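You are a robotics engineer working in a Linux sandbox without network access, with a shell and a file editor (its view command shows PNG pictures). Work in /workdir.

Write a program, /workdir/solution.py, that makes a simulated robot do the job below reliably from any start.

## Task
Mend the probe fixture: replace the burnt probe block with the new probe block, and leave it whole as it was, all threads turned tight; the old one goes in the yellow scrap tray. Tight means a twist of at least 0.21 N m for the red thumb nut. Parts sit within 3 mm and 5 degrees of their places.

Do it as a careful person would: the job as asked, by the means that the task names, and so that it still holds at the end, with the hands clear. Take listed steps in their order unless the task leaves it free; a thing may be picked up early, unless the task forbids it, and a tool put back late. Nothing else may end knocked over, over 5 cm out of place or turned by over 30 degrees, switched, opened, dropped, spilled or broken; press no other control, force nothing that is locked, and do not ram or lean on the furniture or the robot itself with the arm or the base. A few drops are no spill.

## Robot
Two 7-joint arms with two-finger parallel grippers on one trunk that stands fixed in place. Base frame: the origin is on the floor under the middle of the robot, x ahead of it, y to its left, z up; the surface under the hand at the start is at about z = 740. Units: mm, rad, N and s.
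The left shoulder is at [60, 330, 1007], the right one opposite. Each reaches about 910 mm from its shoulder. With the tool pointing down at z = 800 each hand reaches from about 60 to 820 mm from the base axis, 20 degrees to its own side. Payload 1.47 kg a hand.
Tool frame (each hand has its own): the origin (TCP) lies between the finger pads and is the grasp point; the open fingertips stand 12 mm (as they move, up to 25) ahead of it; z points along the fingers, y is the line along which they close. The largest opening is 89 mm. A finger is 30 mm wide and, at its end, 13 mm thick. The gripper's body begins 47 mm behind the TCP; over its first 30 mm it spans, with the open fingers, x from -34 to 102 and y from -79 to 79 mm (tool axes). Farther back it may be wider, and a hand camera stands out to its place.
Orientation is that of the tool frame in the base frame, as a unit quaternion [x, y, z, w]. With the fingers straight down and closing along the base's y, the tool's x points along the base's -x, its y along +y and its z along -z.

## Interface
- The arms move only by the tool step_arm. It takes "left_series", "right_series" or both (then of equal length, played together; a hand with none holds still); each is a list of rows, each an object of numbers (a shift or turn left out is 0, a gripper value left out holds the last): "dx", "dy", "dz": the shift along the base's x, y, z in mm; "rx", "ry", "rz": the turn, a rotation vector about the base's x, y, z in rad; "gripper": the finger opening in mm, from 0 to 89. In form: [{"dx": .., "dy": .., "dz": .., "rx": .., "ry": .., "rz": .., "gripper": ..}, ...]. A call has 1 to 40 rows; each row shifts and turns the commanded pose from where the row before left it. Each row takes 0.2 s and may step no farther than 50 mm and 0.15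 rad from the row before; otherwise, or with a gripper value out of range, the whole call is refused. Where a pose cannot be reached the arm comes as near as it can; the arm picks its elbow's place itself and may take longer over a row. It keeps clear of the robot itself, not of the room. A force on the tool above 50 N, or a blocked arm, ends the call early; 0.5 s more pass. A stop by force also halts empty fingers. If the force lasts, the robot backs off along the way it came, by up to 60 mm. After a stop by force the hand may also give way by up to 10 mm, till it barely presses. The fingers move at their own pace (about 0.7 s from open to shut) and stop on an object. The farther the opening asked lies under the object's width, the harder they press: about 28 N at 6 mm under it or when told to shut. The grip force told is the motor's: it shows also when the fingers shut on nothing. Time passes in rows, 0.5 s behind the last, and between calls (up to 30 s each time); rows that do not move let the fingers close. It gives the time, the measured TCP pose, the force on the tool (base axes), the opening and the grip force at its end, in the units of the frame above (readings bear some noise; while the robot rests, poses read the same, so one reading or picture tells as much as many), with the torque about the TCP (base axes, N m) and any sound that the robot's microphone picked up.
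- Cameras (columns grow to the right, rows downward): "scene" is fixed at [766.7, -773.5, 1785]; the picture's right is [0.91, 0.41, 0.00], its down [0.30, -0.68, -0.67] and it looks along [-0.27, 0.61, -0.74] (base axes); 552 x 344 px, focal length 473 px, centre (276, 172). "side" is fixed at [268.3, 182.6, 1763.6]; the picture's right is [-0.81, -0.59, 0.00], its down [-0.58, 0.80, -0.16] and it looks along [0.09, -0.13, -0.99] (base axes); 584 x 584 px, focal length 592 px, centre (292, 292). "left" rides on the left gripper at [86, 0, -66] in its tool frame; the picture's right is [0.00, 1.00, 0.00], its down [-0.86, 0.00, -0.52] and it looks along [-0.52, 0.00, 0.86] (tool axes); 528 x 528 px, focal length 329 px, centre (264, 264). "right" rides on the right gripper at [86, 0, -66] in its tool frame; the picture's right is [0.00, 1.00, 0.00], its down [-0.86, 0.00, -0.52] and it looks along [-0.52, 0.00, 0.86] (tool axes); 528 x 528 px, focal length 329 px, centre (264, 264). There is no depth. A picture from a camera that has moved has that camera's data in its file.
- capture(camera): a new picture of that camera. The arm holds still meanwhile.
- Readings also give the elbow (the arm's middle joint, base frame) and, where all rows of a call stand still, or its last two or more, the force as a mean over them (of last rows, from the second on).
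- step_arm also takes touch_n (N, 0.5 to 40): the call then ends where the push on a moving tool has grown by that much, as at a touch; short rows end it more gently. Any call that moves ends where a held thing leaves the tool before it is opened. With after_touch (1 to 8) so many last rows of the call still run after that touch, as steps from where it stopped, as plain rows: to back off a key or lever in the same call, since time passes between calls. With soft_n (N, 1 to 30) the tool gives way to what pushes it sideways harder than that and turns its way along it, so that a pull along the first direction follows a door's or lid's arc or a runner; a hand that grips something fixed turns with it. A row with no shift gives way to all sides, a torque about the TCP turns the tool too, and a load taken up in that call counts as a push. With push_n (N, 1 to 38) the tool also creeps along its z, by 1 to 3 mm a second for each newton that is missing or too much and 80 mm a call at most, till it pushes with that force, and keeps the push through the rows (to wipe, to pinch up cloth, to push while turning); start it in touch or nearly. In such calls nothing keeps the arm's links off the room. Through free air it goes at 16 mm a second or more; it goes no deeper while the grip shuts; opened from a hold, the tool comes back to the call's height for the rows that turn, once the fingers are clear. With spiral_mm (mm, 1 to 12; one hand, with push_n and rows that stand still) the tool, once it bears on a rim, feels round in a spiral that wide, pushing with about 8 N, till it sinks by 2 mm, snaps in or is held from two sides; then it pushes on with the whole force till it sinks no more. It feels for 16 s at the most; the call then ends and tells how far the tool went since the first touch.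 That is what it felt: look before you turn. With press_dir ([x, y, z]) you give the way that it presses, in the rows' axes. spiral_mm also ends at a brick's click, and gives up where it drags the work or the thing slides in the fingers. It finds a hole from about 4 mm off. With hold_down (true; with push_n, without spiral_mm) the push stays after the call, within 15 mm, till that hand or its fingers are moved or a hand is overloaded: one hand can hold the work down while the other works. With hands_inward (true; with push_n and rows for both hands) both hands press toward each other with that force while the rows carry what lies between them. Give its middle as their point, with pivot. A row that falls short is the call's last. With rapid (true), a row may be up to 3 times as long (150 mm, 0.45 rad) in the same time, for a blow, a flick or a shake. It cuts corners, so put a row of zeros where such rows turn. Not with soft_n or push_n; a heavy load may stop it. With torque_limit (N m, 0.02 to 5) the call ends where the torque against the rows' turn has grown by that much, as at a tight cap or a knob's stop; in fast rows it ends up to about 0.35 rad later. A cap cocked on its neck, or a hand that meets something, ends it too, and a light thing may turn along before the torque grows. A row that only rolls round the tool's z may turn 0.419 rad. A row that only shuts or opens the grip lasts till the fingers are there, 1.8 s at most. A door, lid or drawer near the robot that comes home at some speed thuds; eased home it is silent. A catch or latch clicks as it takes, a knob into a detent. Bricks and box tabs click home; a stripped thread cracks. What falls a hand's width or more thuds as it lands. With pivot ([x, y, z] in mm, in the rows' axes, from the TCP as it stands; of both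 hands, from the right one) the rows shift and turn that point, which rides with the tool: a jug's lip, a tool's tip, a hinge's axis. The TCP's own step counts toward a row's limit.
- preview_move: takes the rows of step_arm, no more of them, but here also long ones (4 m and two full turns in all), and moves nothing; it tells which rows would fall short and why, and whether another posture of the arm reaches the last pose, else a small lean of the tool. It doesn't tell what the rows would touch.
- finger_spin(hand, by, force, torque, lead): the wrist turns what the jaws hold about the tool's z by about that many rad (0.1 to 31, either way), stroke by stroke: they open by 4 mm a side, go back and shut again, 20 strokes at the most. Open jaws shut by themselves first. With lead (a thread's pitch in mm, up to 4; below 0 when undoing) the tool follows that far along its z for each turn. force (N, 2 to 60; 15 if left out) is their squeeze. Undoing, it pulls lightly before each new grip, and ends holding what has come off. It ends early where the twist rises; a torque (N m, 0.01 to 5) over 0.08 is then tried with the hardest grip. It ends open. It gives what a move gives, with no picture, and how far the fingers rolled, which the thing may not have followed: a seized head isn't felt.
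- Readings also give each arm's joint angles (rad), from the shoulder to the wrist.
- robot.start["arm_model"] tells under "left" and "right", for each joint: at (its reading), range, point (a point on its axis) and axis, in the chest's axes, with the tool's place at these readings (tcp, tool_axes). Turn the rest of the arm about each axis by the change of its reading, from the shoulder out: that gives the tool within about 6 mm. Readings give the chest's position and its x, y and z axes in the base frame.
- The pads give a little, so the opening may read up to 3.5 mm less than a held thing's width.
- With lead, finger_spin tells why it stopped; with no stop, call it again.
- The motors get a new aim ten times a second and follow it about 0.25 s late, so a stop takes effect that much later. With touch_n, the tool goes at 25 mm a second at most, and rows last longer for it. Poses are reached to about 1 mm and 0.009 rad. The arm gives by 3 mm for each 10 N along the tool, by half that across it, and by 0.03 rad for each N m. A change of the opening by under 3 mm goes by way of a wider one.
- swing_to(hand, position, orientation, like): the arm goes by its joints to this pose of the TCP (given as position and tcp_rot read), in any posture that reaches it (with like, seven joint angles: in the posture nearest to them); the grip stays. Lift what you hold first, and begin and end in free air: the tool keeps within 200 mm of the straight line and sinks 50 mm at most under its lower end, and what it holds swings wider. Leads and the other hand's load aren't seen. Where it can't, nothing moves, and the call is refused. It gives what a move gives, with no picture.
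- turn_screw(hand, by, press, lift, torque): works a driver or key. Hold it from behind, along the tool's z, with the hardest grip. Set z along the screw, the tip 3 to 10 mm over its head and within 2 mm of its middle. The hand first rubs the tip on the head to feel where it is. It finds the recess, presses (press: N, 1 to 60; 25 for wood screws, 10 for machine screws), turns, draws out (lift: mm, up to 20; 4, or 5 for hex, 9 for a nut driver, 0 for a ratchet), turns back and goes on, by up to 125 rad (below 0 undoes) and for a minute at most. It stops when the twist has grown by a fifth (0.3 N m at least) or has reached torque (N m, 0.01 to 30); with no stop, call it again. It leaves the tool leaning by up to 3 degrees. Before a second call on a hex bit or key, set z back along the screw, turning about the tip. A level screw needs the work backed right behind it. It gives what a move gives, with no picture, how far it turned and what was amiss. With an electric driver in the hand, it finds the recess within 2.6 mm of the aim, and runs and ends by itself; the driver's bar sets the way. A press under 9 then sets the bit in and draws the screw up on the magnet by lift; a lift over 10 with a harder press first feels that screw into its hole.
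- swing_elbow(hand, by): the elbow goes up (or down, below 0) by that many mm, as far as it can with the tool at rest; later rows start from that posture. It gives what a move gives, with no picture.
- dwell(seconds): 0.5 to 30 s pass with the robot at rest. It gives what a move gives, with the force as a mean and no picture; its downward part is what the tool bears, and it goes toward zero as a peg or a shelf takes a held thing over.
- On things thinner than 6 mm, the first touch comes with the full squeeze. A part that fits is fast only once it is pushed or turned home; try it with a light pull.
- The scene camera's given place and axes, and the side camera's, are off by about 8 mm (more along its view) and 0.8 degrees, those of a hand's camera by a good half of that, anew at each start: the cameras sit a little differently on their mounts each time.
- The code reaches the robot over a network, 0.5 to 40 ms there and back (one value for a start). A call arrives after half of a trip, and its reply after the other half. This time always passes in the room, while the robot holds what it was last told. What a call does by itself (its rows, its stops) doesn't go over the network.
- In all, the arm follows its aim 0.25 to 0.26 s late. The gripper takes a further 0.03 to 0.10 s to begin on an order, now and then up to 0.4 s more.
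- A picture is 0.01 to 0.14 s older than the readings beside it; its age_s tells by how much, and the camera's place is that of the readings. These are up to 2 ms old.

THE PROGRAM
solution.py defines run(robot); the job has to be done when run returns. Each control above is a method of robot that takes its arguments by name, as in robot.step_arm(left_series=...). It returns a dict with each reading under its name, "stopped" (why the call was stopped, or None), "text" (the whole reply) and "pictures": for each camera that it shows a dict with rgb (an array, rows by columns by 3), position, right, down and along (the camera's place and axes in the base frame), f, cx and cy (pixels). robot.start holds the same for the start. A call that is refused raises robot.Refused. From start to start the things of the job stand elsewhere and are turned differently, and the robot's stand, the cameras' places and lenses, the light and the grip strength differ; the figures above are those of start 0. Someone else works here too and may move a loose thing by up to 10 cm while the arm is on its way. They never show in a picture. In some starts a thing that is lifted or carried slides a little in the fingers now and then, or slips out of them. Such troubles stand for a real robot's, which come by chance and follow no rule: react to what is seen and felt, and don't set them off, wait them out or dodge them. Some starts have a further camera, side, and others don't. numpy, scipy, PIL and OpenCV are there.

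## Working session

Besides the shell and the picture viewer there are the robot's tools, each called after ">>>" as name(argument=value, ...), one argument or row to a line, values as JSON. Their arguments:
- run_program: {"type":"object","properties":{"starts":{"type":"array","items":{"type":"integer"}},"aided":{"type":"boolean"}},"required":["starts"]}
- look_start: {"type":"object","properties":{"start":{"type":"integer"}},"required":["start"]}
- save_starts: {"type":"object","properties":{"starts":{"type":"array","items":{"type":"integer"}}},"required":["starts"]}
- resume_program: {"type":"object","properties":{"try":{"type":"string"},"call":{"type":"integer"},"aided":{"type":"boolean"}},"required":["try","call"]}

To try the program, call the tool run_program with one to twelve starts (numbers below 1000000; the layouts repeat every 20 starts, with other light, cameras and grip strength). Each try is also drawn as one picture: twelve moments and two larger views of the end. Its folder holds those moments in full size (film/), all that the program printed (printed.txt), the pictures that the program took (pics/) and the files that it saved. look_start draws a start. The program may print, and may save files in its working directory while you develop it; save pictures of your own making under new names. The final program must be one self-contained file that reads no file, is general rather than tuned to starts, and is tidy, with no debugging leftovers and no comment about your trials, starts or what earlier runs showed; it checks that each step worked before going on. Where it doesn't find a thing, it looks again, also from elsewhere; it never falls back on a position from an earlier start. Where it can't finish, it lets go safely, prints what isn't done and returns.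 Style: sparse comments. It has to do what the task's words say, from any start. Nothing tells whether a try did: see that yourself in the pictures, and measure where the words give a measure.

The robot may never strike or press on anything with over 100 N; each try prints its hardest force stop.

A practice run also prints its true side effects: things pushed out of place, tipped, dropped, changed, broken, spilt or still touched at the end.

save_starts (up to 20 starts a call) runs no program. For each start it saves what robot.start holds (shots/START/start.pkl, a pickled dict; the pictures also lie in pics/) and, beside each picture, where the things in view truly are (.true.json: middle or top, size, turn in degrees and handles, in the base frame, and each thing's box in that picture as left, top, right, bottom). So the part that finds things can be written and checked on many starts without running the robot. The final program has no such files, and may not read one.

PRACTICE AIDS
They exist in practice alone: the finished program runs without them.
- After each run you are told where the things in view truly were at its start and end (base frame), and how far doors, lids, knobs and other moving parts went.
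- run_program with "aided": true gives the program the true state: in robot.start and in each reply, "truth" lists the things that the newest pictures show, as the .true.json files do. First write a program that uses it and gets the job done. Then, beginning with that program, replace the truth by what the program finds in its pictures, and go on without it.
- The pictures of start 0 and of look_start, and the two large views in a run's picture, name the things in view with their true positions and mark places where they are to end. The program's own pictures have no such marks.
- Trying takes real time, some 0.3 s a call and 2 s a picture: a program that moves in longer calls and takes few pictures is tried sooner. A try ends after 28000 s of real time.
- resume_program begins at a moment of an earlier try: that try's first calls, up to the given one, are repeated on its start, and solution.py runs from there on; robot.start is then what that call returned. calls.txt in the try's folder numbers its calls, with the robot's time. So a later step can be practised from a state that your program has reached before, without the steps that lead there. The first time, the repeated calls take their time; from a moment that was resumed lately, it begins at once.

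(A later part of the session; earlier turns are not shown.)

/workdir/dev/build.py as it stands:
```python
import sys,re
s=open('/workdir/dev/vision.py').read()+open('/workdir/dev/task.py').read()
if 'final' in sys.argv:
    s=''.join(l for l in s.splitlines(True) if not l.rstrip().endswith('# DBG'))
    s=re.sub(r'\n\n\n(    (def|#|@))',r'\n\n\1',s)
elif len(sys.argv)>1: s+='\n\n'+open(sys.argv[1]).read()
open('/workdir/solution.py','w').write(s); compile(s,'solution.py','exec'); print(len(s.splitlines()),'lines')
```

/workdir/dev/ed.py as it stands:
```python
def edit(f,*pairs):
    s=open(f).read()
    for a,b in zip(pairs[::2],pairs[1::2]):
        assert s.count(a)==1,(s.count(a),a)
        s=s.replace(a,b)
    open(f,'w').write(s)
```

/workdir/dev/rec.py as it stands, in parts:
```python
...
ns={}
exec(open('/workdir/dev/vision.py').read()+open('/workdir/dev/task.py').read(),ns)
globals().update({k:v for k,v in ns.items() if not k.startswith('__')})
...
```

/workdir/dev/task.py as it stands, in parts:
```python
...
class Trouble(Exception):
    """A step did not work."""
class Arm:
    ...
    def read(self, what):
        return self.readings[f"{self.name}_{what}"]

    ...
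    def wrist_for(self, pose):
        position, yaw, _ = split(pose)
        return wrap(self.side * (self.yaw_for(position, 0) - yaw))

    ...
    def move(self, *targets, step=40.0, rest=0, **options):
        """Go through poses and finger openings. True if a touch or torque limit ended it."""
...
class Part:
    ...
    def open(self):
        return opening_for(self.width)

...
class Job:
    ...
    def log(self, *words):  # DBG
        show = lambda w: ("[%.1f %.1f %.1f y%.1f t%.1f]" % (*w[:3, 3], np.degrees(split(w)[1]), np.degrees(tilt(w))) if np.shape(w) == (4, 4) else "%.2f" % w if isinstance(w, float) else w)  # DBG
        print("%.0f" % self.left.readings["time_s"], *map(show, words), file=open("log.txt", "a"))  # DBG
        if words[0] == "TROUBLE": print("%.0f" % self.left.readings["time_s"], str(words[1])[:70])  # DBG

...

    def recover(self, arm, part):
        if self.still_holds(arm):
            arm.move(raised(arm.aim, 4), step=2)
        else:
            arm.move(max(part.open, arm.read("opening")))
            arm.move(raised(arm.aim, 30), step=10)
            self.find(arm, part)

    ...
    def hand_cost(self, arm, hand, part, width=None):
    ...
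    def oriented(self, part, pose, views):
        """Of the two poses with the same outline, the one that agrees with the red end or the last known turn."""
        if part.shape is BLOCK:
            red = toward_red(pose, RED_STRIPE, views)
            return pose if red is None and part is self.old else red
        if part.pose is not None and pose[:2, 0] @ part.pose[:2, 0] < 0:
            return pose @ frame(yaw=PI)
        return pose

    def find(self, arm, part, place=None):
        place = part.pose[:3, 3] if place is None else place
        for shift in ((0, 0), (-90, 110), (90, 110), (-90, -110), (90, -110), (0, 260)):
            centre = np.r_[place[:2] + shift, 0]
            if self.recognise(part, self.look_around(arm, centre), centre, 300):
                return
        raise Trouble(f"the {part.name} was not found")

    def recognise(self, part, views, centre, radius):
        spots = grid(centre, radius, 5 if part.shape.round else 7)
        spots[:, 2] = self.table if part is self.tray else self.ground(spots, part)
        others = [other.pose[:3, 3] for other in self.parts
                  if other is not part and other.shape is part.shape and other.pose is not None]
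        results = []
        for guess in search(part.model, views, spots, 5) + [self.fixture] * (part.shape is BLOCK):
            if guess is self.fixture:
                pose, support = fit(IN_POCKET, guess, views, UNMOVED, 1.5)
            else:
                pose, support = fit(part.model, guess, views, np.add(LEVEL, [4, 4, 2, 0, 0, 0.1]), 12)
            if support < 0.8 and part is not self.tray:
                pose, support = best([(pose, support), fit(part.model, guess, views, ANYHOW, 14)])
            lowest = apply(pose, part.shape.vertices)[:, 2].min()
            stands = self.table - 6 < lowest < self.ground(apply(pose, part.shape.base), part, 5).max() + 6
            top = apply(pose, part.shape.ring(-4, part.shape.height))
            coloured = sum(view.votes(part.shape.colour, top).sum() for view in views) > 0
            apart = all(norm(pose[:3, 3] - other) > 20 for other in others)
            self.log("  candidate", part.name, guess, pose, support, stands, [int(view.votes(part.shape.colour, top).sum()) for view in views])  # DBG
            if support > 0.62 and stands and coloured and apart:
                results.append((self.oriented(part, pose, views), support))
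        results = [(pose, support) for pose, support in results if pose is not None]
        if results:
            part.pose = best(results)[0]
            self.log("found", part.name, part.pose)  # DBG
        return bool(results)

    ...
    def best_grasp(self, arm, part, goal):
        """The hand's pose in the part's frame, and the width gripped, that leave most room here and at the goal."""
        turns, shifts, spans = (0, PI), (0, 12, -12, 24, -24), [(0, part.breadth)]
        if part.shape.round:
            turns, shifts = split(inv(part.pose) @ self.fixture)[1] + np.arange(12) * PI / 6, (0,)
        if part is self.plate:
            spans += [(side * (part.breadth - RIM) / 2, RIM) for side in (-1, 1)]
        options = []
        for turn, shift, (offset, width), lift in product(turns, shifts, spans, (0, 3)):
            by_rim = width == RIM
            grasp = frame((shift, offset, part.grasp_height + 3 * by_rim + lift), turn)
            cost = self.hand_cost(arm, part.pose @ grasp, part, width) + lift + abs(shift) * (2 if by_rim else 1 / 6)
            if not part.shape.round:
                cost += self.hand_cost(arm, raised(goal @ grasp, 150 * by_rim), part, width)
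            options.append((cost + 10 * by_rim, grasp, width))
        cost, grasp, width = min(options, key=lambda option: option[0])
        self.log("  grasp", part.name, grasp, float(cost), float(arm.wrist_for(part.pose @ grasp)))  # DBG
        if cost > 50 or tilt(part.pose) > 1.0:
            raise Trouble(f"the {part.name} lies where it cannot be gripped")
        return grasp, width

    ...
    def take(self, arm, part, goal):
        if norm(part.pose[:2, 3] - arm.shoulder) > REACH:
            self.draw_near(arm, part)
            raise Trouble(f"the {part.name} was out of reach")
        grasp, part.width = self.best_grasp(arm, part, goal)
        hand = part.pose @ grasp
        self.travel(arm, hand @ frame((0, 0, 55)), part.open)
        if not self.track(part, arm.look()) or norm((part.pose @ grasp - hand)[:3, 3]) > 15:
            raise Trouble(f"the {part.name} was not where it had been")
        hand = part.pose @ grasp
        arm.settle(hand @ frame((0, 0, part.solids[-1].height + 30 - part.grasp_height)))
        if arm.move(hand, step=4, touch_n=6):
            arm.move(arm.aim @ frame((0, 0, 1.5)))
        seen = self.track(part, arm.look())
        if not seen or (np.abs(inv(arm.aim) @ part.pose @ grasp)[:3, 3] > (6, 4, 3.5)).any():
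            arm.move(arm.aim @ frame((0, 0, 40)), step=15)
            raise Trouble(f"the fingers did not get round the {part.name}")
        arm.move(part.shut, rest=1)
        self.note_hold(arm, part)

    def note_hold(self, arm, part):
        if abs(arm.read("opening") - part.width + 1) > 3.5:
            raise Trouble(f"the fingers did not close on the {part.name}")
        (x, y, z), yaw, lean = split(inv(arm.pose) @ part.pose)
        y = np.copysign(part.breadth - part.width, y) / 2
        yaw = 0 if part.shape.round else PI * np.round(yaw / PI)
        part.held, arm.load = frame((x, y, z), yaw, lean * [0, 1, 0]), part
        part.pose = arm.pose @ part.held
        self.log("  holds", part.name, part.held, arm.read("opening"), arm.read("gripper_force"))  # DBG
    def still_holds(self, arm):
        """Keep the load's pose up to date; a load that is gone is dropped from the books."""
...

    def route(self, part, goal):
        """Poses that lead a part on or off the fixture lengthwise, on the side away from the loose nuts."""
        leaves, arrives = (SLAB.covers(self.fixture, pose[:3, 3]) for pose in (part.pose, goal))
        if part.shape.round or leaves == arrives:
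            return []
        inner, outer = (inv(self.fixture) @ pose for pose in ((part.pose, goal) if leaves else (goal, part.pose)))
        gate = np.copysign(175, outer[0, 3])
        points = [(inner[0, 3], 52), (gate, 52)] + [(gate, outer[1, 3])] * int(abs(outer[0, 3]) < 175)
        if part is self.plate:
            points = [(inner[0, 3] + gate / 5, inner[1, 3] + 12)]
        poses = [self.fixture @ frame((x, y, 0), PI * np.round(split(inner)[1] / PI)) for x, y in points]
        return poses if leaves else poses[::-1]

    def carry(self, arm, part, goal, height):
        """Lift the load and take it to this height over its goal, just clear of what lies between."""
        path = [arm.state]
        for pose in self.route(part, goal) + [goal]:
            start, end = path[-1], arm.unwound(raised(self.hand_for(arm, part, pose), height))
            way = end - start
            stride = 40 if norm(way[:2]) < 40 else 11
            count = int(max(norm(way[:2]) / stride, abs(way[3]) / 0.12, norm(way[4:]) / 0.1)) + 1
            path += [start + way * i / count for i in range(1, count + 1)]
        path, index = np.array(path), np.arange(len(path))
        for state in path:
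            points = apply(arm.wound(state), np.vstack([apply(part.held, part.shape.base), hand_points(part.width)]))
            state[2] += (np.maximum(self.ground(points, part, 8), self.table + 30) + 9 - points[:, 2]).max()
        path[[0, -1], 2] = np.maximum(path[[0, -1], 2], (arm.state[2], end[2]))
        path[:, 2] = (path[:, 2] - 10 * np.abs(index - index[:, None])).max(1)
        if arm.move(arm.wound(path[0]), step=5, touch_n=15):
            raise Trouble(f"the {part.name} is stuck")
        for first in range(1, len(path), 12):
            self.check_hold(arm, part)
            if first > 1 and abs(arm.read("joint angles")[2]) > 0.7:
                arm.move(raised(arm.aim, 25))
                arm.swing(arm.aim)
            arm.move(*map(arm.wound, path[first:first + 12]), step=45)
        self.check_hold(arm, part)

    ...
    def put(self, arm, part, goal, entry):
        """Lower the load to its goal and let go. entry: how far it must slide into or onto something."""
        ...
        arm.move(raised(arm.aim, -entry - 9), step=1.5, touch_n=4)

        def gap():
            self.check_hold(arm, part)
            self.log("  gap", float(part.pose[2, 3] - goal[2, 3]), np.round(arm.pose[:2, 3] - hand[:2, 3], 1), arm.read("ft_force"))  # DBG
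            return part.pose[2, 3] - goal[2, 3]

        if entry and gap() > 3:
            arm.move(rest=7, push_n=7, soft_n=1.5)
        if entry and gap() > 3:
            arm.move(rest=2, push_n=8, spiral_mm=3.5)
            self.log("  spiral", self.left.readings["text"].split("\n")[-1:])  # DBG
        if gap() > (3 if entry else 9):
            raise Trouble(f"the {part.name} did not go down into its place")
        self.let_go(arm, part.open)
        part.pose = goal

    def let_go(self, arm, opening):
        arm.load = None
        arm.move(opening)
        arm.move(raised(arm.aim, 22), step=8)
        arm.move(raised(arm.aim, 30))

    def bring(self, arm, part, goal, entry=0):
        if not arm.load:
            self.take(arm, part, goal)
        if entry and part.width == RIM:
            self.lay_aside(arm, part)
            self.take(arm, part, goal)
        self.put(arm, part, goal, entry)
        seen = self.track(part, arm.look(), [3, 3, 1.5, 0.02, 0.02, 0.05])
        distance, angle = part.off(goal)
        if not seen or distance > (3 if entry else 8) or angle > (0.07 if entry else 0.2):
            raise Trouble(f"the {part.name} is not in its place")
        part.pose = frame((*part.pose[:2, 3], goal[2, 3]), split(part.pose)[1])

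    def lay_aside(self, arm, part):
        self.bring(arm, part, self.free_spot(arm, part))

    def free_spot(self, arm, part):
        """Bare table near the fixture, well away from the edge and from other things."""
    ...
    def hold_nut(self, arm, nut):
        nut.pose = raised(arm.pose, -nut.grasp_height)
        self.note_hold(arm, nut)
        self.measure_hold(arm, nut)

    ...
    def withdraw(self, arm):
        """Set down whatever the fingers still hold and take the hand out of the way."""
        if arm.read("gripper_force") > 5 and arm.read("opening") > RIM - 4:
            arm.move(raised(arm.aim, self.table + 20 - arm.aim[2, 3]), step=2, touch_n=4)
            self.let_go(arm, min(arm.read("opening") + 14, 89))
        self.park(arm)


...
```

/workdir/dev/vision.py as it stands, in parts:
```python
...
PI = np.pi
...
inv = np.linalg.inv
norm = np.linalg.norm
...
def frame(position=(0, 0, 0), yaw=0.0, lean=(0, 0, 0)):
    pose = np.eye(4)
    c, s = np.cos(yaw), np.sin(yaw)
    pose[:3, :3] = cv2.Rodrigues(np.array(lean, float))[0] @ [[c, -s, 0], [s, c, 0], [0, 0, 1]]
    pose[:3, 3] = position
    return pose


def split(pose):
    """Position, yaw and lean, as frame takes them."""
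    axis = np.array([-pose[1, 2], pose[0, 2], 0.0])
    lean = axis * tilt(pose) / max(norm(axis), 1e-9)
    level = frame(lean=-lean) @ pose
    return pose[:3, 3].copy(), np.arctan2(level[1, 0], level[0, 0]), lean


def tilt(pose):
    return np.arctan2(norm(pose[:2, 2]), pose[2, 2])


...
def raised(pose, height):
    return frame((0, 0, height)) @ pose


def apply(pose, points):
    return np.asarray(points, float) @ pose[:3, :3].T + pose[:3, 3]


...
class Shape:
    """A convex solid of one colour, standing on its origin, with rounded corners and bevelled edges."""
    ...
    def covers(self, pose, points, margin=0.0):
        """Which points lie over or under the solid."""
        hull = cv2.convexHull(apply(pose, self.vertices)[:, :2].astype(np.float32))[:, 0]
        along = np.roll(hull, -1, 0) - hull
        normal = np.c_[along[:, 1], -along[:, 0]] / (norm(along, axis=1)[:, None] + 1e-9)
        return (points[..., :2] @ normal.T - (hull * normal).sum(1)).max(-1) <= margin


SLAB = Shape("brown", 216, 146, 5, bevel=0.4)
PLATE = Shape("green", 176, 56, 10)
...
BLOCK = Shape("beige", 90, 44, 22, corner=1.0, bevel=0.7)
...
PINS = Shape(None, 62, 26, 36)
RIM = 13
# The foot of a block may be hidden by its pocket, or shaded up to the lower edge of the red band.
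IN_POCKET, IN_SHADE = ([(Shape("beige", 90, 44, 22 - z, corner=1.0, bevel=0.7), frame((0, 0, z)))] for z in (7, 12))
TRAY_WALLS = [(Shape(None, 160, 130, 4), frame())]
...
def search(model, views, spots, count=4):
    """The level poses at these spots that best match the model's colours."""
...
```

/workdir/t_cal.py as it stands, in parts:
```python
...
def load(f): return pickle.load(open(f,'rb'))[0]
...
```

```bash
cd /workdir && python3 - <<'E'
import sys; sys.path.insert(0,'dev')
from ed import edit
edit('dev/vision.py','''RIM = 13
''','''RIM = 13
ON_EDGE, EDGE_SEAT = [(Shape("green", 176, 10, 56), frame())], frame((0, 5, 28), lean=(PI / 2, 0, 0))
''')
edit('dev/task.py',
'''            return pose if red is None and part is self.old else red
        if part.pose is not None''',
'''            return pose if red is None and part is self.old else red
        if part is self.plate:
            # A plate that has rolled off the block onto its edge has its top turned away from the block.
            away = pose[:2, 3] - self.fixture[:2, 3]
            if pose[2, 2] * norm(away) + 0.3 * pose[:2, 2] @ away < 0:
                pose = pose @ frame((0, 0, PLATE.height), lean=(PI, 0, 0))
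        if part.pose is not None''',
'''        """Of the two poses with the same outline, the one that agrees with the red end or the last known turn."""''',
'''        """Of the poses with the same outline, the one that agrees with the red end or the last known turn."""''',
'''        results = []
        for guess in search(part.model, views, spots, 5) + [self.fixture] * (part.shape is BLOCK):
''',
'''        guesses = search(part.model, views, spots, 5) + [self.fixture] * (part.shape is BLOCK)
        if part is self.plate:
            guesses += [guess @ EDGE_SEAT for guess in search(ON_EDGE, views, spots, 2)]
        results = []
        for guess in guesses:
''',
'''        turns, shifts, spans = (0, PI), (0, 12, -12, 24, -24), [(0, part.breadth)]
        if part.shape.round:
            turns, shifts = split(inv(part.pose) @ self.fixture)[1] + np.arange(12) * PI / 6, (0,)
        if part is self.plate:
            spans += [(side * (part.breadth - RIM) / 2, RIM) for side in (-1, 1)]
        options = []
        for turn, shift, (offset, width), lift in product(turns, shifts, spans, (0, 3)):
            by_rim = width == RIM
            grasp = frame((shift, offset, part.grasp_height + 3 * by_rim + lift), turn)
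            cost = self.hand_cost(arm, part.pose @ grasp, part, width) + lift + abs(shift) * (2 if by_rim else 1 / 6)
            if not part.shape.round:
                cost += self.hand_cost(arm, raised(goal @ grasp, 150 * by_rim), part, width)
            options.append((cost + 10 * by_rim, grasp, width))
        cost, grasp, width = min(options, key=lambda option: option[0])
        self.log("  grasp", part.name, grasp, float(cost), float(arm.wrist_for(part.pose @ grasp)))  # DBG
        if cost > 50 or tilt(part.pose) > 1.0:
''',
'''        turns, shifts = (np.arange(12) * PI / 6, [0]) if part.shape.round else ([0, PI], [0, 12, -12, 24, -24])
        holds = [(frame((0, 0, part.grasp_height)), part.breadth)]
        if part is self.plate:
            holds += [(frame((0, side * (part.breadth - RIM) / 2, 27)), RIM) for side in (-1, 1)]
            holds += [(frame((0, side * 40, 5), lean=(-side * PI / 2, 0, 0)), PLATE.height) for side in (-1, 1)]
        options = []
        for turn, shift, (hold, width), lift in product(turns, shifts, holds, (0, 3)):
            pinch = width < part.breadth
            grasp = hold @ frame((shift, 0, lift), turn)
            cost = self.hand_cost(arm, part.pose @ grasp, part, width) + lift + abs(shift) * (2 if pinch else 1 / 6)
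            if not part.shape.round:
                cost += self.hand_cost(arm, raised(goal @ grasp, 150 * pinch), part, width)
            options.append((cost + 10 * pinch + 100 * (tilt(part.pose @ grasp) > 1), grasp, width))
        cost, grasp, width = min(options, key=lambda option: option[0])
        self.log("  grasp", part.name, grasp, float(cost), float(arm.wrist_for(part.pose @ grasp)))  # DBG
        if cost > 50:
''',
'''        self.note_hold(arm, part)

    def note_hold(self, arm, part):
        if abs(arm.read("opening") - part.width + 1) > 3.5:
            raise Trouble(f"the fingers did not close on the {part.name}")
        (x, y, z), yaw, lean = split(inv(arm.pose) @ part.pose)
        y = np.copysign(part.breadth - part.width, y) / 2
        yaw = 0 if part.shape.round else PI * np.round(yaw / PI)
        part.held, arm.load = frame((x, y, z), yaw, lean * [0, 1, 0]), part
''','''        self.note_hold(arm, part, grasp)

    def note_hold(self, arm, part, grasp):
        if abs(arm.read("opening") - part.width + 1) > 3.5:
            raise Trouble(f"the fingers did not close on the {part.name}")
        shift, _, lean = split(inv(arm.pose) @ part.pose @ grasp)
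        part.held, arm.load = frame(shift * [1, 0, 1], 0, lean * [0, 1, 0]) @ inv(grasp), part
''',
'''        self.note_hold(arm, nut)
''','''        self.note_hold(arm, nut, frame((0, 0, nut.grasp_height)))
''',
'''    def route(self, part, goal):
        """Poses that lead a part on or off the fixture lengthwise, on the side away from the loose nuts."""
        leaves, arrives = (SLAB.covers(self.fixture, pose[:3, 3]) for pose in (part.pose, goal))
        if part.shape.round or leaves == arrives:
            return []
        inner, outer = (inv(self.fixture) @ pose for pose in ((part.pose, goal) if leaves else (goal, part.pose)))
        gate = np.copysign(175, outer[0, 3])
        points = [(inner[0, 3], 52), (gate, 52)] + [(gate, outer[1, 3])] * int(abs(outer[0, 3]) < 175)
        if part is self.plate:
            points = [(inner[0, 3] + gate / 5, inner[1, 3] + 12)]
''','''    def route(self, arm, part, goal):
        """Poses that lead a part on or off the fixture lengthwise, on the side away from the loose nuts."""
        leaves, arrives = (SLAB.covers(self.fixture, pose[:3, 3]) for pose in (part.pose, goal))
        if part.shape.round or leaves == arrives:
            return []
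        inner, outer = (inv(self.fixture) @ pose for pose in ((part.pose, goal) if leaves else (goal, part.pose)))
        end = np.sign(apply(inv(self.fixture), (*arm.shoulder, 0))[0])
        points = [(inner[0, 3], 52), (175 * end, 52)] + [(175 * end, outer[1, 3])] * int(outer[0, 3] * end < 175)
        if part is self.plate:
            points = [(35 * end, 12), (55 * end, 0)] * int(norm(inner[:2, 3]) < 10 and part.width == part.breadth)
''',
'self.route(part, goal)','self.route(arm, part, goal)',
'''            arm.move(rest=7, push_n=7, soft_n=1.5)''','''            arm.move(rest=16, push_n=7, soft_n=1.5)''',
'''        arm.move(raised(arm.aim, 22), step=8)
        arm.move(raised(arm.aim, 30))
''','''        arm.move(arm.aim @ frame((0, 0, 22)), step=8)
        arm.move(raised(arm.aim, 30))
''',
'''        if entry and part.width == RIM:
            self.lay_aside(arm, part)
            self.take(arm, part, goal)
''','''        if entry and part.width < part.breadth:
            self.lay_aside(arm, part)
            raise Trouble(f"the {part.name} needed a better grip")
''',
'''        self.bring(arm, part, self.free_spot(arm, part))
''','''        spot = self.free_spot(arm, part)
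        if not arm.load:
            self.take(arm, part, spot)
        if part.width > PLATE.height:
            return self.bring(arm, part, spot)
        # Held on edge: stand it leaning, so that it sinks onto its underside as the fingers draw back.
        side = np.sign(inv(part.held)[1, 3])
        lower_edge = frame((0, -side * part.breadth / 2, 0))
        self.put(arm, part, spot @ lower_edge @ frame(lean=(side * 0.85, 0, 0)) @ inv(lower_edge), 0)
        self.find(arm, part)
''',
'''    def recover(self, arm, part):
        if self.still_holds(arm):''','''    def recover(self, arm, part):
        arm.move(rest=3)
        if self.still_holds(arm):''',
'''arm.read("opening") > RIM - 4''','''arm.read("opening") > PLATE.height - 4''',
)
E
grep -n "def move" -A3 dev/task.py; python3 - <<'E'
import json,glob
for s in range(20):
    f=glob.glob('/workdir/shots/%d/pics/*scene.true.json'%s)
    t=json.load(open(f[0]))
    items=t if isinstance(t,list) else t.get('things',t)
    if s==0: print([i.get('name') for i in items] if isinstance(items,list) else list(items))
E
```

```text
64:    def move(self, *targets, step=40.0, rest=0, **options):
65-        """Go through poses and finger openings. True if a touch or torque limit ended it."""
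66-        rows, state = [], self.state
67-        for target in targets:
['new probe block', 'guard plate', 'red thumb nut', 'red thumb nut', 'burnt probe block', 'scrap tray', 'yellow scrap tray', 'leaflet']
```

```bash
cd /workdir && cat > dev/tail_edge.py <<'E'
import random as _rnd
_rng = _rnd.SystemRandom()
_done = set()
_when = _rng.random() < 0.5
_carry = Job.carry
def _drop_carry(self, arm, part, goal, height):
    key = (part.name, bool(SLAB.covers(self.fixture, goal[:3, 3])))
    if part is not self.plate or _done or key[1] != _when:
        return _carry(self, arm, part, goal, height)
    _done.add(key)
    x, y = _rng.uniform(48, 60), _rng.uniform(11, 14)
    yaw = PI * np.round(split(inv(self.fixture) @ (goal if _when else part.pose))[1] / PI)
    route, self.route = self.route, lambda *a: []
    _carry(self, arm, part, self.fixture @ frame((x, y, 53), yaw), 0)
    self.route = route
    arm.move(part.width + 5, rest=1)
    arm.load = None
    self.log("DROP", key, inv(self.fixture) @ part.pose)
    raise Trouble("drop %s %.0f %.0f" % (key, x, y))
Job.carry = _drop_carry
_steps = Job.steps
Job.steps = lambda self: _steps(self)[:8]
_recover = Job.recover
def _rec2(self, arm, part):
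    _recover(self, arm, part)
    self.log("RECOVERED", part.name, inv(self.fixture) @ part.pose)
    print("tilt %.0f" % np.degrees(tilt(part.pose)))
Job.recover = _rec2
E
cat dev/tail.py dev/tail_edge.py > my/tail_tmp.py && python3 dev/build.py my/tail_tmp.py
```

```text
1146 lines
```

>>> run_program(
  starts=[125,126,120,121,123,124],
  aided=true,
)

```text
start 125: the program ran to its end; ended at 478 s after 304 calls; force stops 0; side effects: none; picture: runs/030_start125/film.png
truly, at the start (base frame, mm): new probe block middle [491.0, 237.0, 758.0], turned -159.0 degrees; guard plate middle [397.0, -80.0, 817.0], turned -90.0 degrees; red thumb nut middle [397.0, -8.0, 832.0], turned -90.0 degrees; red thumb nut middle [397.0, -152.0, 832.0], turned -90.0 degrees; burnt probe block middle [397.0, -80.0, 808.0], turned -90.0 degrees; scrap tray top [397.0, -360.0, 744.0], turned -90.0 degrees; yellow scrap tray middle [397.0, -360.0, 754.0], turned -90.0 degrees; leaflet middle [697.0, -20.0, 873.0], turned -99.0 degrees
truly, at the end (base frame, mm): new probe block middle [397.0, -80.0, 808.0], turned -90.0 degrees; guard plate middle [397.0, -80.0, 817.0], turned -90.0 degrees; red thumb nut middle [449.0, -8.0, 799.0], turned -64.0 degrees; red thumb nut middle [449.0, -152.0, 799.0], turned -50.0 degrees; burnt probe block middle [397.0, -361.0, 762.0], turned -90.0 degrees; scrap tray top [397.0, -360.0, 744.0], turned -90.0 degrees; blue power relay middle [447.0, -560.0, 755.0], turned -78.0 degrees; yellow scrap tray middle [397.0, -360.0, 754.0], turned -90.0 degrees; leaflet middle [697.0, -20.0, 873.0], turned -99.0 degrees
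383 the fingers did not get round the guard plate
tilt 0
422 drop ('guard plate', True) 52 14
tilt 0
The new block is fitted, both nuts are tight and the burnt block is in the scrap tray.

start 126: the program ran to its end; ended at 489 s after 308 calls; force stops 0; side effects: none; picture: runs/030_start126/film.png
truly, at the start (base frame, mm): new probe block middle [596.0, -6.0, 758.0], turned 141.0 degrees; guard plate middle [447.0, 20.0, 817.0], turned -90.0 degrees; red thumb nut middle [447.0, 92.0, 832.0], turned -90.0 degrees; red thumb nut middle [447.0, -52.0, 832.0], turned -90.0 degrees; burnt probe block middle [447.0, 20.0, 808.0], turned -90.0 degrees; scrap tray top [447.0, -260.0, 744.0], turned -90.0 degrees; yellow scrap tray middle [447.0, -260.0, 754.0], turned -90.0 degrees; blue power relay middle [497.0, -460.0, 755.0], turned -78.0 degrees
truly, at the end (base frame, mm): new probe block middle [447.0, 20.0, 808.0], turned -90.0 degrees; guard plate middle [447.0, 19.0, 817.0], turned -90.0 degrees; red thumb nut middle [500.0, 92.0, 799.0], turned -75.0 degrees; red thumb nut middle [499.0, -51.0, 799.0], turned -62.0 degrees; burnt probe block middle [448.0, -260.0, 762.0], turned -90.0 degrees; scrap tray top [447.0, -260.0, 744.0], turned -90.0 degrees; blue power relay middle [497.0, -460.0, 755.0], turned -78.0 degrees; yellow scrap tray middle [447.0, -260.0, 754.0], turned -90.0 degrees
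267 stopped in row 7 (left hand): the held thing left the tool; the comman
tilt 0
434 drop ('guard plate', True) 54 11
tilt 24
The new block is fitted, both nuts are tight and the burnt block is in the scrap tray.

start 120: the program ran to its end; ended at 450 s after 284 calls; force stops 0; side effects: none; picture: runs/030_start120/film.png
truly, at the start (base frame, mm): new probe block middle [496.0, 316.0, 758.0], turned 66.0 degrees; guard plate middle [447.0, 20.0, 817.0], turned -90.0 degrees; red thumb nut middle [447.0, 92.0, 832.0], turned -90.0 degrees; red thumb nut middle [447.0, -52.0, 832.0], turned -90.0 degrees; burnt probe block middle [447.0, 20.0, 808.0], turned -90.0 degrees; scrap tray top [447.0, -260.0, 744.0], turned -90.0 degrees; yellow scrap tray middle [447.0, -260.0, 754.0], turned -90.0 degrees; leaflet middle [733.0, 12.0, 873.0], turned -106.0 degrees
truly, at the end (base frame, mm): new probe block middle [447.0, 20.0, 808.0], turned -90.0 degrees; guard plate middle [448.0, 20.0, 817.0], turned -90.0 degrees; red thumb nut middle [500.0, 93.0, 799.0], turned -75.0 degrees; red thumb nut middle [499.0, -51.0, 799.0], turned -66.0 degrees; burnt probe block middle [445.0, -261.0, 762.0], turned -90.0 degrees; scrap tray top [447.0, -260.0, 744.0], turned -90.0 degrees; blue power relay middle [497.0, -460.0, 755.0], turned -78.0 degrees; yellow scrap tray middle [447.0, -260.0, 754.0], turned -90.0 degrees
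398 drop ('guard plate', True) 59 11
tilt 24
The new block is fitted, both nuts are tight and the burnt block is in the scrap tray.

start 121: the program ran to its end; ended at 449 s after 283 calls; force stops 0; side effects: none; picture: runs/030_start121/film.png
truly, at the start (base frame, mm): new probe block middle [644.0, 246.0, 758.0], turned -133.0 degrees; guard plate middle [547.0, 20.0, 817.0], turned -90.0 degrees; red thumb nut middle [547.0, 92.0, 832.0], turned -90.0 degrees; red thumb nut middle [547.0, -52.0, 832.0], turned -90.0 degrees; burnt probe block middle [547.0, 20.0, 808.0], turned -90.0 degrees; scrap tray top [547.0, -260.0, 744.0], turned -90.0 degrees; yellow scrap tray middle [547.0, -260.0, 754.0], turned -90.0 degrees
truly, at the end (base frame, mm): new probe block middle [547.0, 20.0, 808.0], turned -90.0 degrees; guard plate middle [546.0, 20.0, 817.0], turned -90.0 degrees; red thumb nut middle [599.0, 94.0, 799.0], turned -76.0 degrees; red thumb nut middle [601.0, -52.0, 799.0], turned -71.0 degrees; burnt probe block middle [546.0, -260.0, 762.0], turned -90.0 degrees; scrap tray top [547.0, -260.0, 744.0], turned -90.0 degrees; blue power relay middle [597.0, -460.0, 755.0], turned -78.0 degrees; yellow scrap tray middle [547.0, -260.0, 754.0], turned -90.0 degrees
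266 drop ('guard plate', False) 51 13
tilt 0
The new block is fitted, both nuts are tight and the burnt block is in the scrap tray.

start 123: the program ran to its end; ended at 444 s after 283 calls; force stops 0; side effects: none; picture: runs/030_start123/film.png
truly, at the start (base frame, mm): new probe block middle [517.0, 221.0, 758.0], turned 176.0 degrees; guard plate middle [397.0, 20.0, 817.0], turned -90.0 degrees; red thumb nut middle [397.0, 92.0, 832.0], turned -90.0 degrees; red thumb nut middle [397.0, -52.0, 832.0], turned -90.0 degrees; burnt probe block middle [397.0, 20.0, 808.0], turned -90.0 degrees; scrap tray top [397.0, -260.0, 744.0], turned -90.0 degrees; yellow scrap tray middle [397.0, -260.0, 754.0], turned -90.0 degrees
truly, at the end (base frame, mm): new probe block middle [397.0, 20.0, 808.0], turned -90.0 degrees; guard plate middle [397.0, 19.0, 817.0], turned -90.0 degrees; red thumb nut middle [449.0, 92.0, 799.0], turned -69.0 degrees; red thumb nut middle [450.0, -52.0, 799.0], turned -59.0 degrees; burnt probe block middle [398.0, -261.0, 762.0], turned -90.0 degrees; scrap tray top [397.0, -260.0, 744.0], turned -90.0 degrees; blue power relay middle [447.0, -460.0, 755.0], turned -78.0 degrees; yellow scrap tray middle [397.0, -260.0, 754.0], turned -90.0 degrees
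260 drop ('guard plate', False) 52 13
tilt 0
The new block is fitted, both nuts are tight and the burnt block is in the scrap tray.

start 124: the program ran to its end; ended at 442 s after 287 calls; force stops 0; side effects: none; picture: runs/030_start124/film.png
truly, at the start (base frame, mm): new probe block middle [686.0, 257.0, 758.0], turned -89.0 degrees; guard plate middle [547.0, 20.0, 817.0], turned -90.0 degrees; red thumb nut middle [547.0, 92.0, 832.0], turned -90.0 degrees; red thumb nut middle [547.0, -52.0, 832.0], turned -90.0 degrees; burnt probe block middle [547.0, 20.0, 808.0], turned -90.0 degrees; scrap tray top [547.0, -260.0, 744.0], turned -90.0 degrees; yellow scrap tray middle [547.0, -260.0, 754.0], turned -90.0 degrees
truly, at the end (base frame, mm): new probe block middle [547.0, 20.0, 808.0], turned -90.0 degrees; guard plate middle [548.0, 20.0, 817.0], turned -90.0 degrees; red thumb nut middle [600.0, 91.0, 799.0], turned -83.0 degrees; red thumb nut middle [599.0, -51.0, 799.0], turned -70.0 degrees; burnt probe block middle [548.0, -260.0, 762.0], turned -90.0 degrees; scrap tray top [547.0, -260.0, 744.0], turned -90.0 degrees; blue power relay middle [597.0, -460.0, 755.0], turned -78.0 degrees; yellow scrap tray middle [547.0, -260.0, 754.0], turned -90.0 degrees
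389 drop ('guard plate', True) 54 12
tilt 24
The new block is fitted, both nuts are tight and the burnt block is in the scrap tray.
```

```bash
cd /workdir && cat dev/tail_109.py; grep -B8 -A10 "did not get round" runs/030_start125/log.txt | cut -c1-170; grep -n "touched\|holds guard\|right camera" runs/030_start121/log.txt; grep -n "" runs/030_start121/calls.txt | sed -n 150,180p | cut -c1-150
```

```text
import pickle
def run(robot):
    st = dict(robot.start)
    st.update(robot.dwell(seconds=0.5))
    s0 = pickle.load(open("/workdir/shots/9/start.pkl", "rb"))
    st.setdefault("arm_model", s0["arm_model"])
    st["pictures"] = {c: robot.capture(camera=c)["pictures"][c] for c in ("left", "right")}
    class R:
        start, Refused = st, robot.Refused
        def __getattr__(self, n): return getattr(robot, n)
    job = Job(R())
    job.table = 740.4
    job.fixture = job.old.pose = frame((497.4, -30.7, 790.4), np.radians(90.0))
    job.left.camera.mount = pickle.load(open("/workdir/runs/024_start109/fits.pkl", "rb"))[-1]["mount"]
    job.nuts[0].pose, job.nuts[1].pose = frame((550, 42, 790.3)), frame((550, -101, 790.3))
    job.new.pose = frame((627, 170, 740), np.radians(141))
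    job.plate.pose = job.fixture @ PLATE_SEAT
    job.look_around(job.left, (470, 160, 0))
    job.find(job.left, job.plate)
    try:
        job.persist(job.left, job.plate, job.lay_aside)
    finally:
        print("".join(l for l in open("log.txt") if "candidate" not in l)[-3000:])
361   gap 6.80 [-0.3  0.4] [0.2, 1.0, -1.0]
365   gap 0.40 [-0.1  0.7] [0.8, -1.4, 4.4]
365   gap 0.40 [-0.1  0.7] [0.8, -1.4, 4.4]
369   track new block [397.2 -79.3 791.5 y90.0 t0.4] 1.00
369 == refit the guard plate elbows 1272.50 1280.00
369   grasp guard plate [0.0 0.0 24.0 y0.0 t0.0] 0.24 0.49
377   track guard plate [415.8 139.6 740.0 y-179.9 t0.2] 1.00
382   track guard plate [415.8 139.6 740.0 y-179.9 t0.2] 0.00
383 TROUBLE the fingers did not get round the guard plate
400   candidate guard plate [360.8 168.6 740.3 y0.0 t0.0] [366.8 169.9 741.4 y0.2 t0.0] 0.99 True [24, 24, 24]
400   candidate guard plate [409.8 168.6 740.3 y0.0 t0.0] [421.5 170.0 741.8 y0.2 t0.0] 0.58 True [-2, 4, 0]
400   candidate guard plate [318.8 168.6 740.3 y0.0 t0.0] [310.9 170.1 742.6 y0.3 t9.3] 0.58 True [-2, 0, 8]
400   candidate guard plate [367.8 196.6 740.3 y0.0 t0.0] [366.7 196.8 740.9 y0.2 t0.0] 0.17 True [-4, -4, -4]
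400   candidate guard plate [437.8 175.6 740.3 y0.0 t0.0] [422.0 169.7 744.9 y-0.0 t2.4] 0.54 True [-2, 4, 0]
400   candidate guard plate [388.8 152.6 768.3 y0.0 t90.0] [373.2 155.7 738.7 y0.4 t90.2] 0.50 False [10, 12, 4]
400   candidate guard plate [381.8 194.6 768.3 y0.0 t90.0] [381.8 192.3 761.3 y0.9 t99.5] 0.52 False [6, 4, 6]
400 found guard plate [366.8 169.9 741.4 y-179.8 t0.0]
400 RECOVERED guard plate [249.3 30.4 -48.8 y90.2 t0.0]
400   grasp guard plate [0.0 0.0 24.0 y0.0 t0.0] 0.23 0.48
4:35 touched 9.16 [547.5 20.5 790.2 y90.1 t0.0] 0.92 [-0.7  1.8 -7.6  0.1  0.6  0. ]
48:260   holds guard plate [-0.2 0.0 -24.1 y0.0 t0.0] 56.00 26.80
64:300   holds guard plate [0.1 -21.5 -28.0 y0.0 t0.0] 12.50 21.20
69:334 right camera [547.7 19.9 790.2 y89.9 t0.0] 0.95 [ 1.2  3.3  3.5  0.4  0.2 -0.1]
99:424   holds guard plate [0.8 0.0 -23.7 y0.0 t0.3] 56.10 21.70
150:150 270.5 s step_arm
151:151 272.3 s swing_to
152:152 273.3 s dwell
153:153 273.4 s capture
154:154 276.4 s swing_to
155:155 277.4 s dwell
156:156 277.4 s capture
157:157 280.6 s swing_to
158:158 281.6 s dwell
159:159 281.6 s capture
160:160 286.4 s step_arm
161:161 290.8 s swing_to
162:162 291.8 s step_arm
163:163 292.8 s dwell
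164:164 292.8 s capture
165:165 293.7 s step_arm
166:166 294.4 s step_arm
167:167 295.1 s step_arm
168:168 295.9 s step_arm
169:169 297.2 s step_arm
170:170 298.2 s dwell
171:171 298.2 s capture
172:172 299.5 s step_arm
173:173 302.1 s step_arm
174:174 305.0 s step_arm
175:175 308.0 s step_arm
176:176 309.0 s dwell
177:177 309.0 s capture
178:178 311.2 s step_arm
179:179 311.9 s step_arm
180:180 313.7 s step_arm
```

```bash
cd /workdir && sed -i 's/_when = _rng.random() < 0.5/_when = False/; s/x, y = .*/x, y = _rng.uniform(30, 52), _rng.uniform(12, 22)/; s/\[:8\]/[:5]/' dev/tail_edge.py && cat dev/tail.py dev/tail_edge.py > my/tail_tmp.py && python3 dev/build.py my/tail_tmp.py
```

```text
1146 lines
```

>>> run_program(
  starts=[125,120,121,123,124,127,135,139],
  aided=true,
)

```text
start 125: the program ran to its end; ended at 331 s after 187 calls; force stops 0; side effects: none; picture: runs/031_start125/film.png
truly, at the start (base frame, mm): new probe block middle [491.0, 237.0, 758.0], turned -159.0 degrees; guard plate middle [397.0, -80.0, 817.0], turned -90.0 degrees; red thumb nut middle [397.0, -8.0, 832.0], turned -90.0 degrees; red thumb nut middle [397.0, -152.0, 832.0], turned -90.0 degrees; burnt probe block middle [397.0, -80.0, 808.0], turned -90.0 degrees; scrap tray top [397.0, -360.0, 744.0], turned -90.0 degrees; yellow scrap tray middle [397.0, -360.0, 754.0], turned -90.0 degrees; leaflet middle [697.0, -20.0, 873.0], turned -99.0 degrees
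truly, at the end (base frame, mm): new probe block middle [491.0, 237.0, 758.0], turned -159.0 degrees; guard plate middle [418.0, 133.0, 745.0], turned 0.0 degrees; red thumb nut middle [451.0, -8.0, 799.0], turned -64.0 degrees; red thumb nut middle [450.0, -151.0, 799.0], turned -48.0 degrees; burnt probe block middle [397.0, -80.0, 808.0], turned -90.0 degrees; scrap tray top [397.0, -360.0, 744.0], turned -90.0 degrees; blue power relay middle [447.0, -560.0, 755.0], turned -78.0 degrees; yellow scrap tray middle [397.0, -360.0, 754.0], turned -90.0 degrees; leaflet middle [697.0, -20.0, 873.0], turned -99.0 degrees
260 drop ('guard plate', False) 51 19
tilt 90
The new block is fitted, both nuts are tight and the burnt block is in the scrap tray.

start 120: the program ran to its end; ended at 328 s after 191 calls; force stops 0; side effects: guard plate is still touched; picture: runs/031_start120/film.png
truly, at the start (base frame, mm): new probe block middle [496.0, 316.0, 758.0], turned 66.0 degrees; guard plate middle [447.0, 20.0, 817.0], turned -90.0 degrees; red thumb nut middle [447.0, 92.0, 832.0], turned -90.0 degrees; red thumb nut middle [447.0, -52.0, 832.0], turned -90.0 degrees; burnt probe block middle [447.0, 20.0, 808.0], turned -90.0 degrees; scrap tray top [447.0, -260.0, 744.0], turned -90.0 degrees; yellow scrap tray middle [447.0, -260.0, 754.0], turned -90.0 degrees; leaflet middle [733.0, 12.0, 873.0], turned -106.0 degrees
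truly, at the end (base frame, mm): new probe block middle [496.0, 316.0, 758.0], turned 66.0 degrees; guard plate middle [514.0, 413.0, 764.0], turned -2.0 degrees; red thumb nut middle [500.0, 93.0, 799.0], turned -74.0 degrees; red thumb nut middle [499.0, -50.0, 799.0], turned -59.0 degrees; burnt probe block middle [447.0, 20.0, 808.0], turned -90.0 degrees; scrap tray top [447.0, -260.0, 744.0], turned -90.0 degrees; blue power relay middle [497.0, -460.0, 755.0], turned -78.0 degrees; yellow scrap tray middle [447.0, -260.0, 754.0], turned -90.0 degrees
258 drop ('guard plate', False) 34 21
tilt 90
302 stopped in row 3 (left hand): the arm was blocked; the commanded pose 
tilt 49
305 stopped in row 1 (left hand): the arm was blocked; the commanded pose 
tilt 49
308 the left hand fell short of its place
tilt 48
312 stopped in row 1 (left hand): the arm was blocked (hand on something o
tilt 49
315 the left hand fell short of its place
tilt 49
318 stopped in row 1 (left hand): the arm was blocked (hand on something o
tilt 49
322 the left hand fell short of its place
Could not take off the guard plate: the left hand fell short of its place.
Not done: take off the guard plate.
The left hand could not withdraw: stopped in row 25 (left hand): the arm was blocked (hand on something outside); the commanded pose is now the measured one.

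start 121: the program ran to its end; ended at 314 s after 188 calls; force stops 0; side effects: none; picture: runs/031_start121/film.png
truly, at the start (base frame, mm): new probe block middle [644.0, 246.0, 758.0], turned -133.0 degrees; guard plate middle [547.0, 20.0, 817.0], turned -90.0 degrees; red thumb nut middle [547.0, 92.0, 832.0], turned -90.0 degrees; red thumb nut middle [547.0, -52.0, 832.0], turned -90.0 degrees; burnt probe block middle [547.0, 20.0, 808.0], turned -90.0 degrees; scrap tray top [547.0, -260.0, 744.0], turned -90.0 degrees; yellow scrap tray middle [547.0, -260.0, 754.0], turned -90.0 degrees
truly, at the end (base frame, mm): new probe block middle [644.0, 246.0, 758.0], turned -133.0 degrees; guard plate middle [486.0, 361.0, 745.0], turned -90.0 degrees; red thumb nut middle [599.0, 92.0, 799.0], turned -79.0 degrees; red thumb nut middle [601.0, -53.0, 799.0], turned -67.0 degrees; burnt probe block middle [547.0, 20.0, 808.0], turned -90.0 degrees; scrap tray top [547.0, -260.0, 744.0], turned -90.0 degrees; blue power relay middle [597.0, -460.0, 755.0], turned -78.0 degrees; yellow scrap tray middle [547.0, -260.0, 754.0], turned -90.0 degrees
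260 drop ('guard plate', False) 31 19
tilt 25
The new block is fitted, both nuts are tight and the burnt block is in the scrap tray.

start 123: the program ran to its end; ended at 315 s after 188 calls; force stops 0; side effects: none; picture: runs/031_start123/film.png
truly, at the start (base frame, mm): new probe block middle [517.0, 221.0, 758.0], turned 176.0 degrees; guard plate middle [397.0, 20.0, 817.0], turned -90.0 degrees; red thumb nut middle [397.0, 92.0, 832.0], turned -90.0 degrees; red thumb nut middle [397.0, -52.0, 832.0], turned -90.0 degrees; burnt probe block middle [397.0, 20.0, 808.0], turned -90.0 degrees; scrap tray top [397.0, -260.0, 744.0], turned -90.0 degrees; yellow scrap tray middle [397.0, -260.0, 754.0], turned -90.0 degrees
truly, at the end (base frame, mm): new probe block middle [517.0, 221.0, 758.0], turned 176.0 degrees; guard plate middle [438.0, 362.0, 745.0], turned 0.0 degrees; red thumb nut middle [451.0, 92.0, 799.0], turned -74.0 degrees; red thumb nut middle [450.0, -53.0, 799.0], turned -61.0 degrees; burnt probe block middle [397.0, 20.0, 808.0], turned -90.0 degrees; scrap tray top [397.0, -260.0, 744.0], turned -90.0 degrees; blue power relay middle [447.0, -460.0, 755.0], turned -78.0 degrees; yellow scrap tray middle [397.0, -260.0, 754.0], turned -90.0 degrees
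259 drop ('guard plate', False) 42 17
tilt 43
The new block is fitted, both nuts are tight and the burnt block is in the scrap tray.

start 124: the program ran to its end; ended at 334 s after 194 calls; force stops 0; side effects: none; picture: runs/031_start124/film.png
truly, at the start (base frame, mm): new probe block middle [686.0, 257.0, 758.0], turned -89.0 degrees; guard plate middle [547.0, 20.0, 817.0], turned -90.0 degrees; red thumb nut middle [547.0, 92.0, 832.0], turned -90.0 degrees; red thumb nut middle [547.0, -52.0, 832.0], turned -90.0 degrees; burnt probe block middle [547.0, 20.0, 808.0], turned -90.0 degrees; scrap tray top [547.0, -260.0, 744.0], turned -90.0 degrees; yellow scrap tray middle [547.0, -260.0, 754.0], turned -90.0 degrees
truly, at the end (base frame, mm): new probe block middle [686.0, 257.0, 758.0], turned -89.0 degrees; guard plate middle [499.0, 341.0, 745.0], turned -92.0 degrees; red thumb nut middle [600.0, 92.0, 799.0], turned -81.0 degrees; red thumb nut middle [601.0, -51.0, 799.0], turned -73.0 degrees; burnt probe block middle [547.0, 20.0, 808.0], turned -90.0 degrees; scrap tray top [547.0, -260.0, 744.0], turned -90.0 degrees; blue power relay middle [597.0, -460.0, 755.0], turned -78.0 degrees; yellow scrap tray middle [547.0, -260.0, 754.0], turned -90.0 degrees
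263 drop ('guard plate', False) 38 19
tilt 90
The new block is fitted, both nuts are tight and the burnt block is in the scrap tray.

start 127: the program ran to its end; ended at 330 s after 193 calls; force stops 0; side effects: none; picture: runs/031_start127/film.png
truly, at the start (base frame, mm): new probe block middle [522.0, 127.0, 758.0], turned 121.0 degrees; guard plate middle [397.0, -80.0, 817.0], turned -90.0 degrees; red thumb nut middle [397.0, -8.0, 832.0], turned -90.0 degrees; red thumb nut middle [397.0, -152.0, 832.0], turned -90.0 degrees; burnt probe block middle [397.0, -80.0, 808.0], turned -90.0 degrees; scrap tray top [397.0, -360.0, 744.0], turned -90.0 degrees; yellow scrap tray middle [397.0, -360.0, 754.0], turned -90.0 degrees; leaflet middle [727.0, -105.0, 873.0], turned -93.0 degrees
truly, at the end (base frame, mm): new probe block middle [522.0, 127.0, 758.0], turned 121.0 degrees; guard plate middle [456.0, 255.0, 745.0], turned 0.0 degrees; red thumb nut middle [451.0, -8.0, 799.0], turned -63.0 degrees; red thumb nut middle [449.0, -153.0, 799.0], turned -52.0 degrees; burnt probe block middle [397.0, -80.0, 808.0], turned -90.0 degrees; scrap tray top [397.0, -360.0, 744.0], turned -90.0 degrees; blue power relay middle [447.0, -560.0, 755.0], turned -78.0 degrees; yellow scrap tray middle [397.0, -360.0, 754.0], turned -90.0 degrees
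260 drop ('guard plate', False) 46 18
tilt 90
The new block is fitted, both nuts are tight and the burnt block is in the scrap tray.

start 135: the program ran to its end; ended at 325 s after 184 calls; force stops 0; side effects: none; picture: runs/031_start135/film.png
truly, at the start (base frame, mm): new probe block middle [470.0, 127.0, 758.0], turned 16.0 degrees; guard plate middle [397.0, -130.0, 817.0], turned -90.0 degrees; red thumb nut middle [397.0, -58.0, 832.0], turned -90.0 degrees; red thumb nut middle [397.0, -202.0, 832.0], turned -90.0 degrees; burnt probe block middle [397.0, -130.0, 808.0], turned -90.0 degrees; scrap tray top [397.0, -410.0, 744.0], turned -90.0 degrees; leaflet middle [645.0, -267.0, 873.0], turned -93.0 degrees; yellow scrap tray middle [397.0, -410.0, 754.0], turned -90.0 degrees; blue power relay middle [447.0, -610.0, 755.0], turned -78.0 degrees
truly, at the end (base frame, mm): new probe block middle [470.0, 127.0, 758.0], turned 16.0 degrees; guard plate middle [418.0, 250.0, 745.0], turned 0.0 degrees; red thumb nut middle [451.0, -59.0, 799.0], turned -60.0 degrees; red thumb nut middle [451.0, -202.0, 799.0], turned -50.0 degrees; burnt probe block middle [397.0, -130.0, 808.0], turned -90.0 degrees; scrap tray top [397.0, -410.0, 744.0], turned -90.0 degrees; blue power relay middle [447.0, -610.0, 755.0], turned -78.0 degrees; yellow scrap tray middle [397.0, -410.0, 754.0], turned -90.0 degrees
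266 drop ('guard plate', False) 51 15
tilt 0
The new block is fitted, both nuts are tight and the burnt block is in the scrap tray.

start 139: the program ran to its end; ended at 343 s after 206 calls; force stops 0; side effects: none; picture: runs/031_start139/film.png
truly, at the start (base frame, mm): new probe block middle [461.0, 370.0, 758.0], turned -93.0 degrees; guard plate middle [397.0, 20.0, 817.0], turned -90.0 degrees; red thumb nut middle [397.0, 92.0, 832.0], turned -90.0 degrees; red thumb nut middle [397.0, -52.0, 832.0], turned -90.0 degrees; burnt probe block middle [397.0, 20.0, 808.0], turned -90.0 degrees; scrap tray top [397.0, -260.0, 744.0], turned -90.0 degrees; yellow scrap tray middle [397.0, -260.0, 754.0], turned -90.0 degrees; leaflet middle [663.0, -113.0, 873.0], turned -93.0 degrees
truly, at the end (base frame, mm): new probe block middle [461.0, 370.0, 758.0], turned -93.0 degrees; guard plate middle [499.0, 240.0, 745.0], turned 0.0 degrees; red thumb nut middle [450.0, 91.0, 799.0], turned -69.0 degrees; red thumb nut middle [450.0, -52.0, 799.0], turned -56.0 degrees; burnt probe block middle [397.0, 20.0, 808.0], turned -90.0 degrees; scrap tray top [397.0, -260.0, 744.0], turned -90.0 degrees; blue power relay middle [447.0, -460.0, 755.0], turned -78.0 degrees; yellow scrap tray middle [397.0, -260.0, 754.0], turned -90.0 degrees
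255 drop ('guard plate', False) 36 14
tilt 13
289 the fingers did not close on the guard plate
tilt 14
The new block is fitted, both nuts are tight and the burnt block is in the scrap tray.
```

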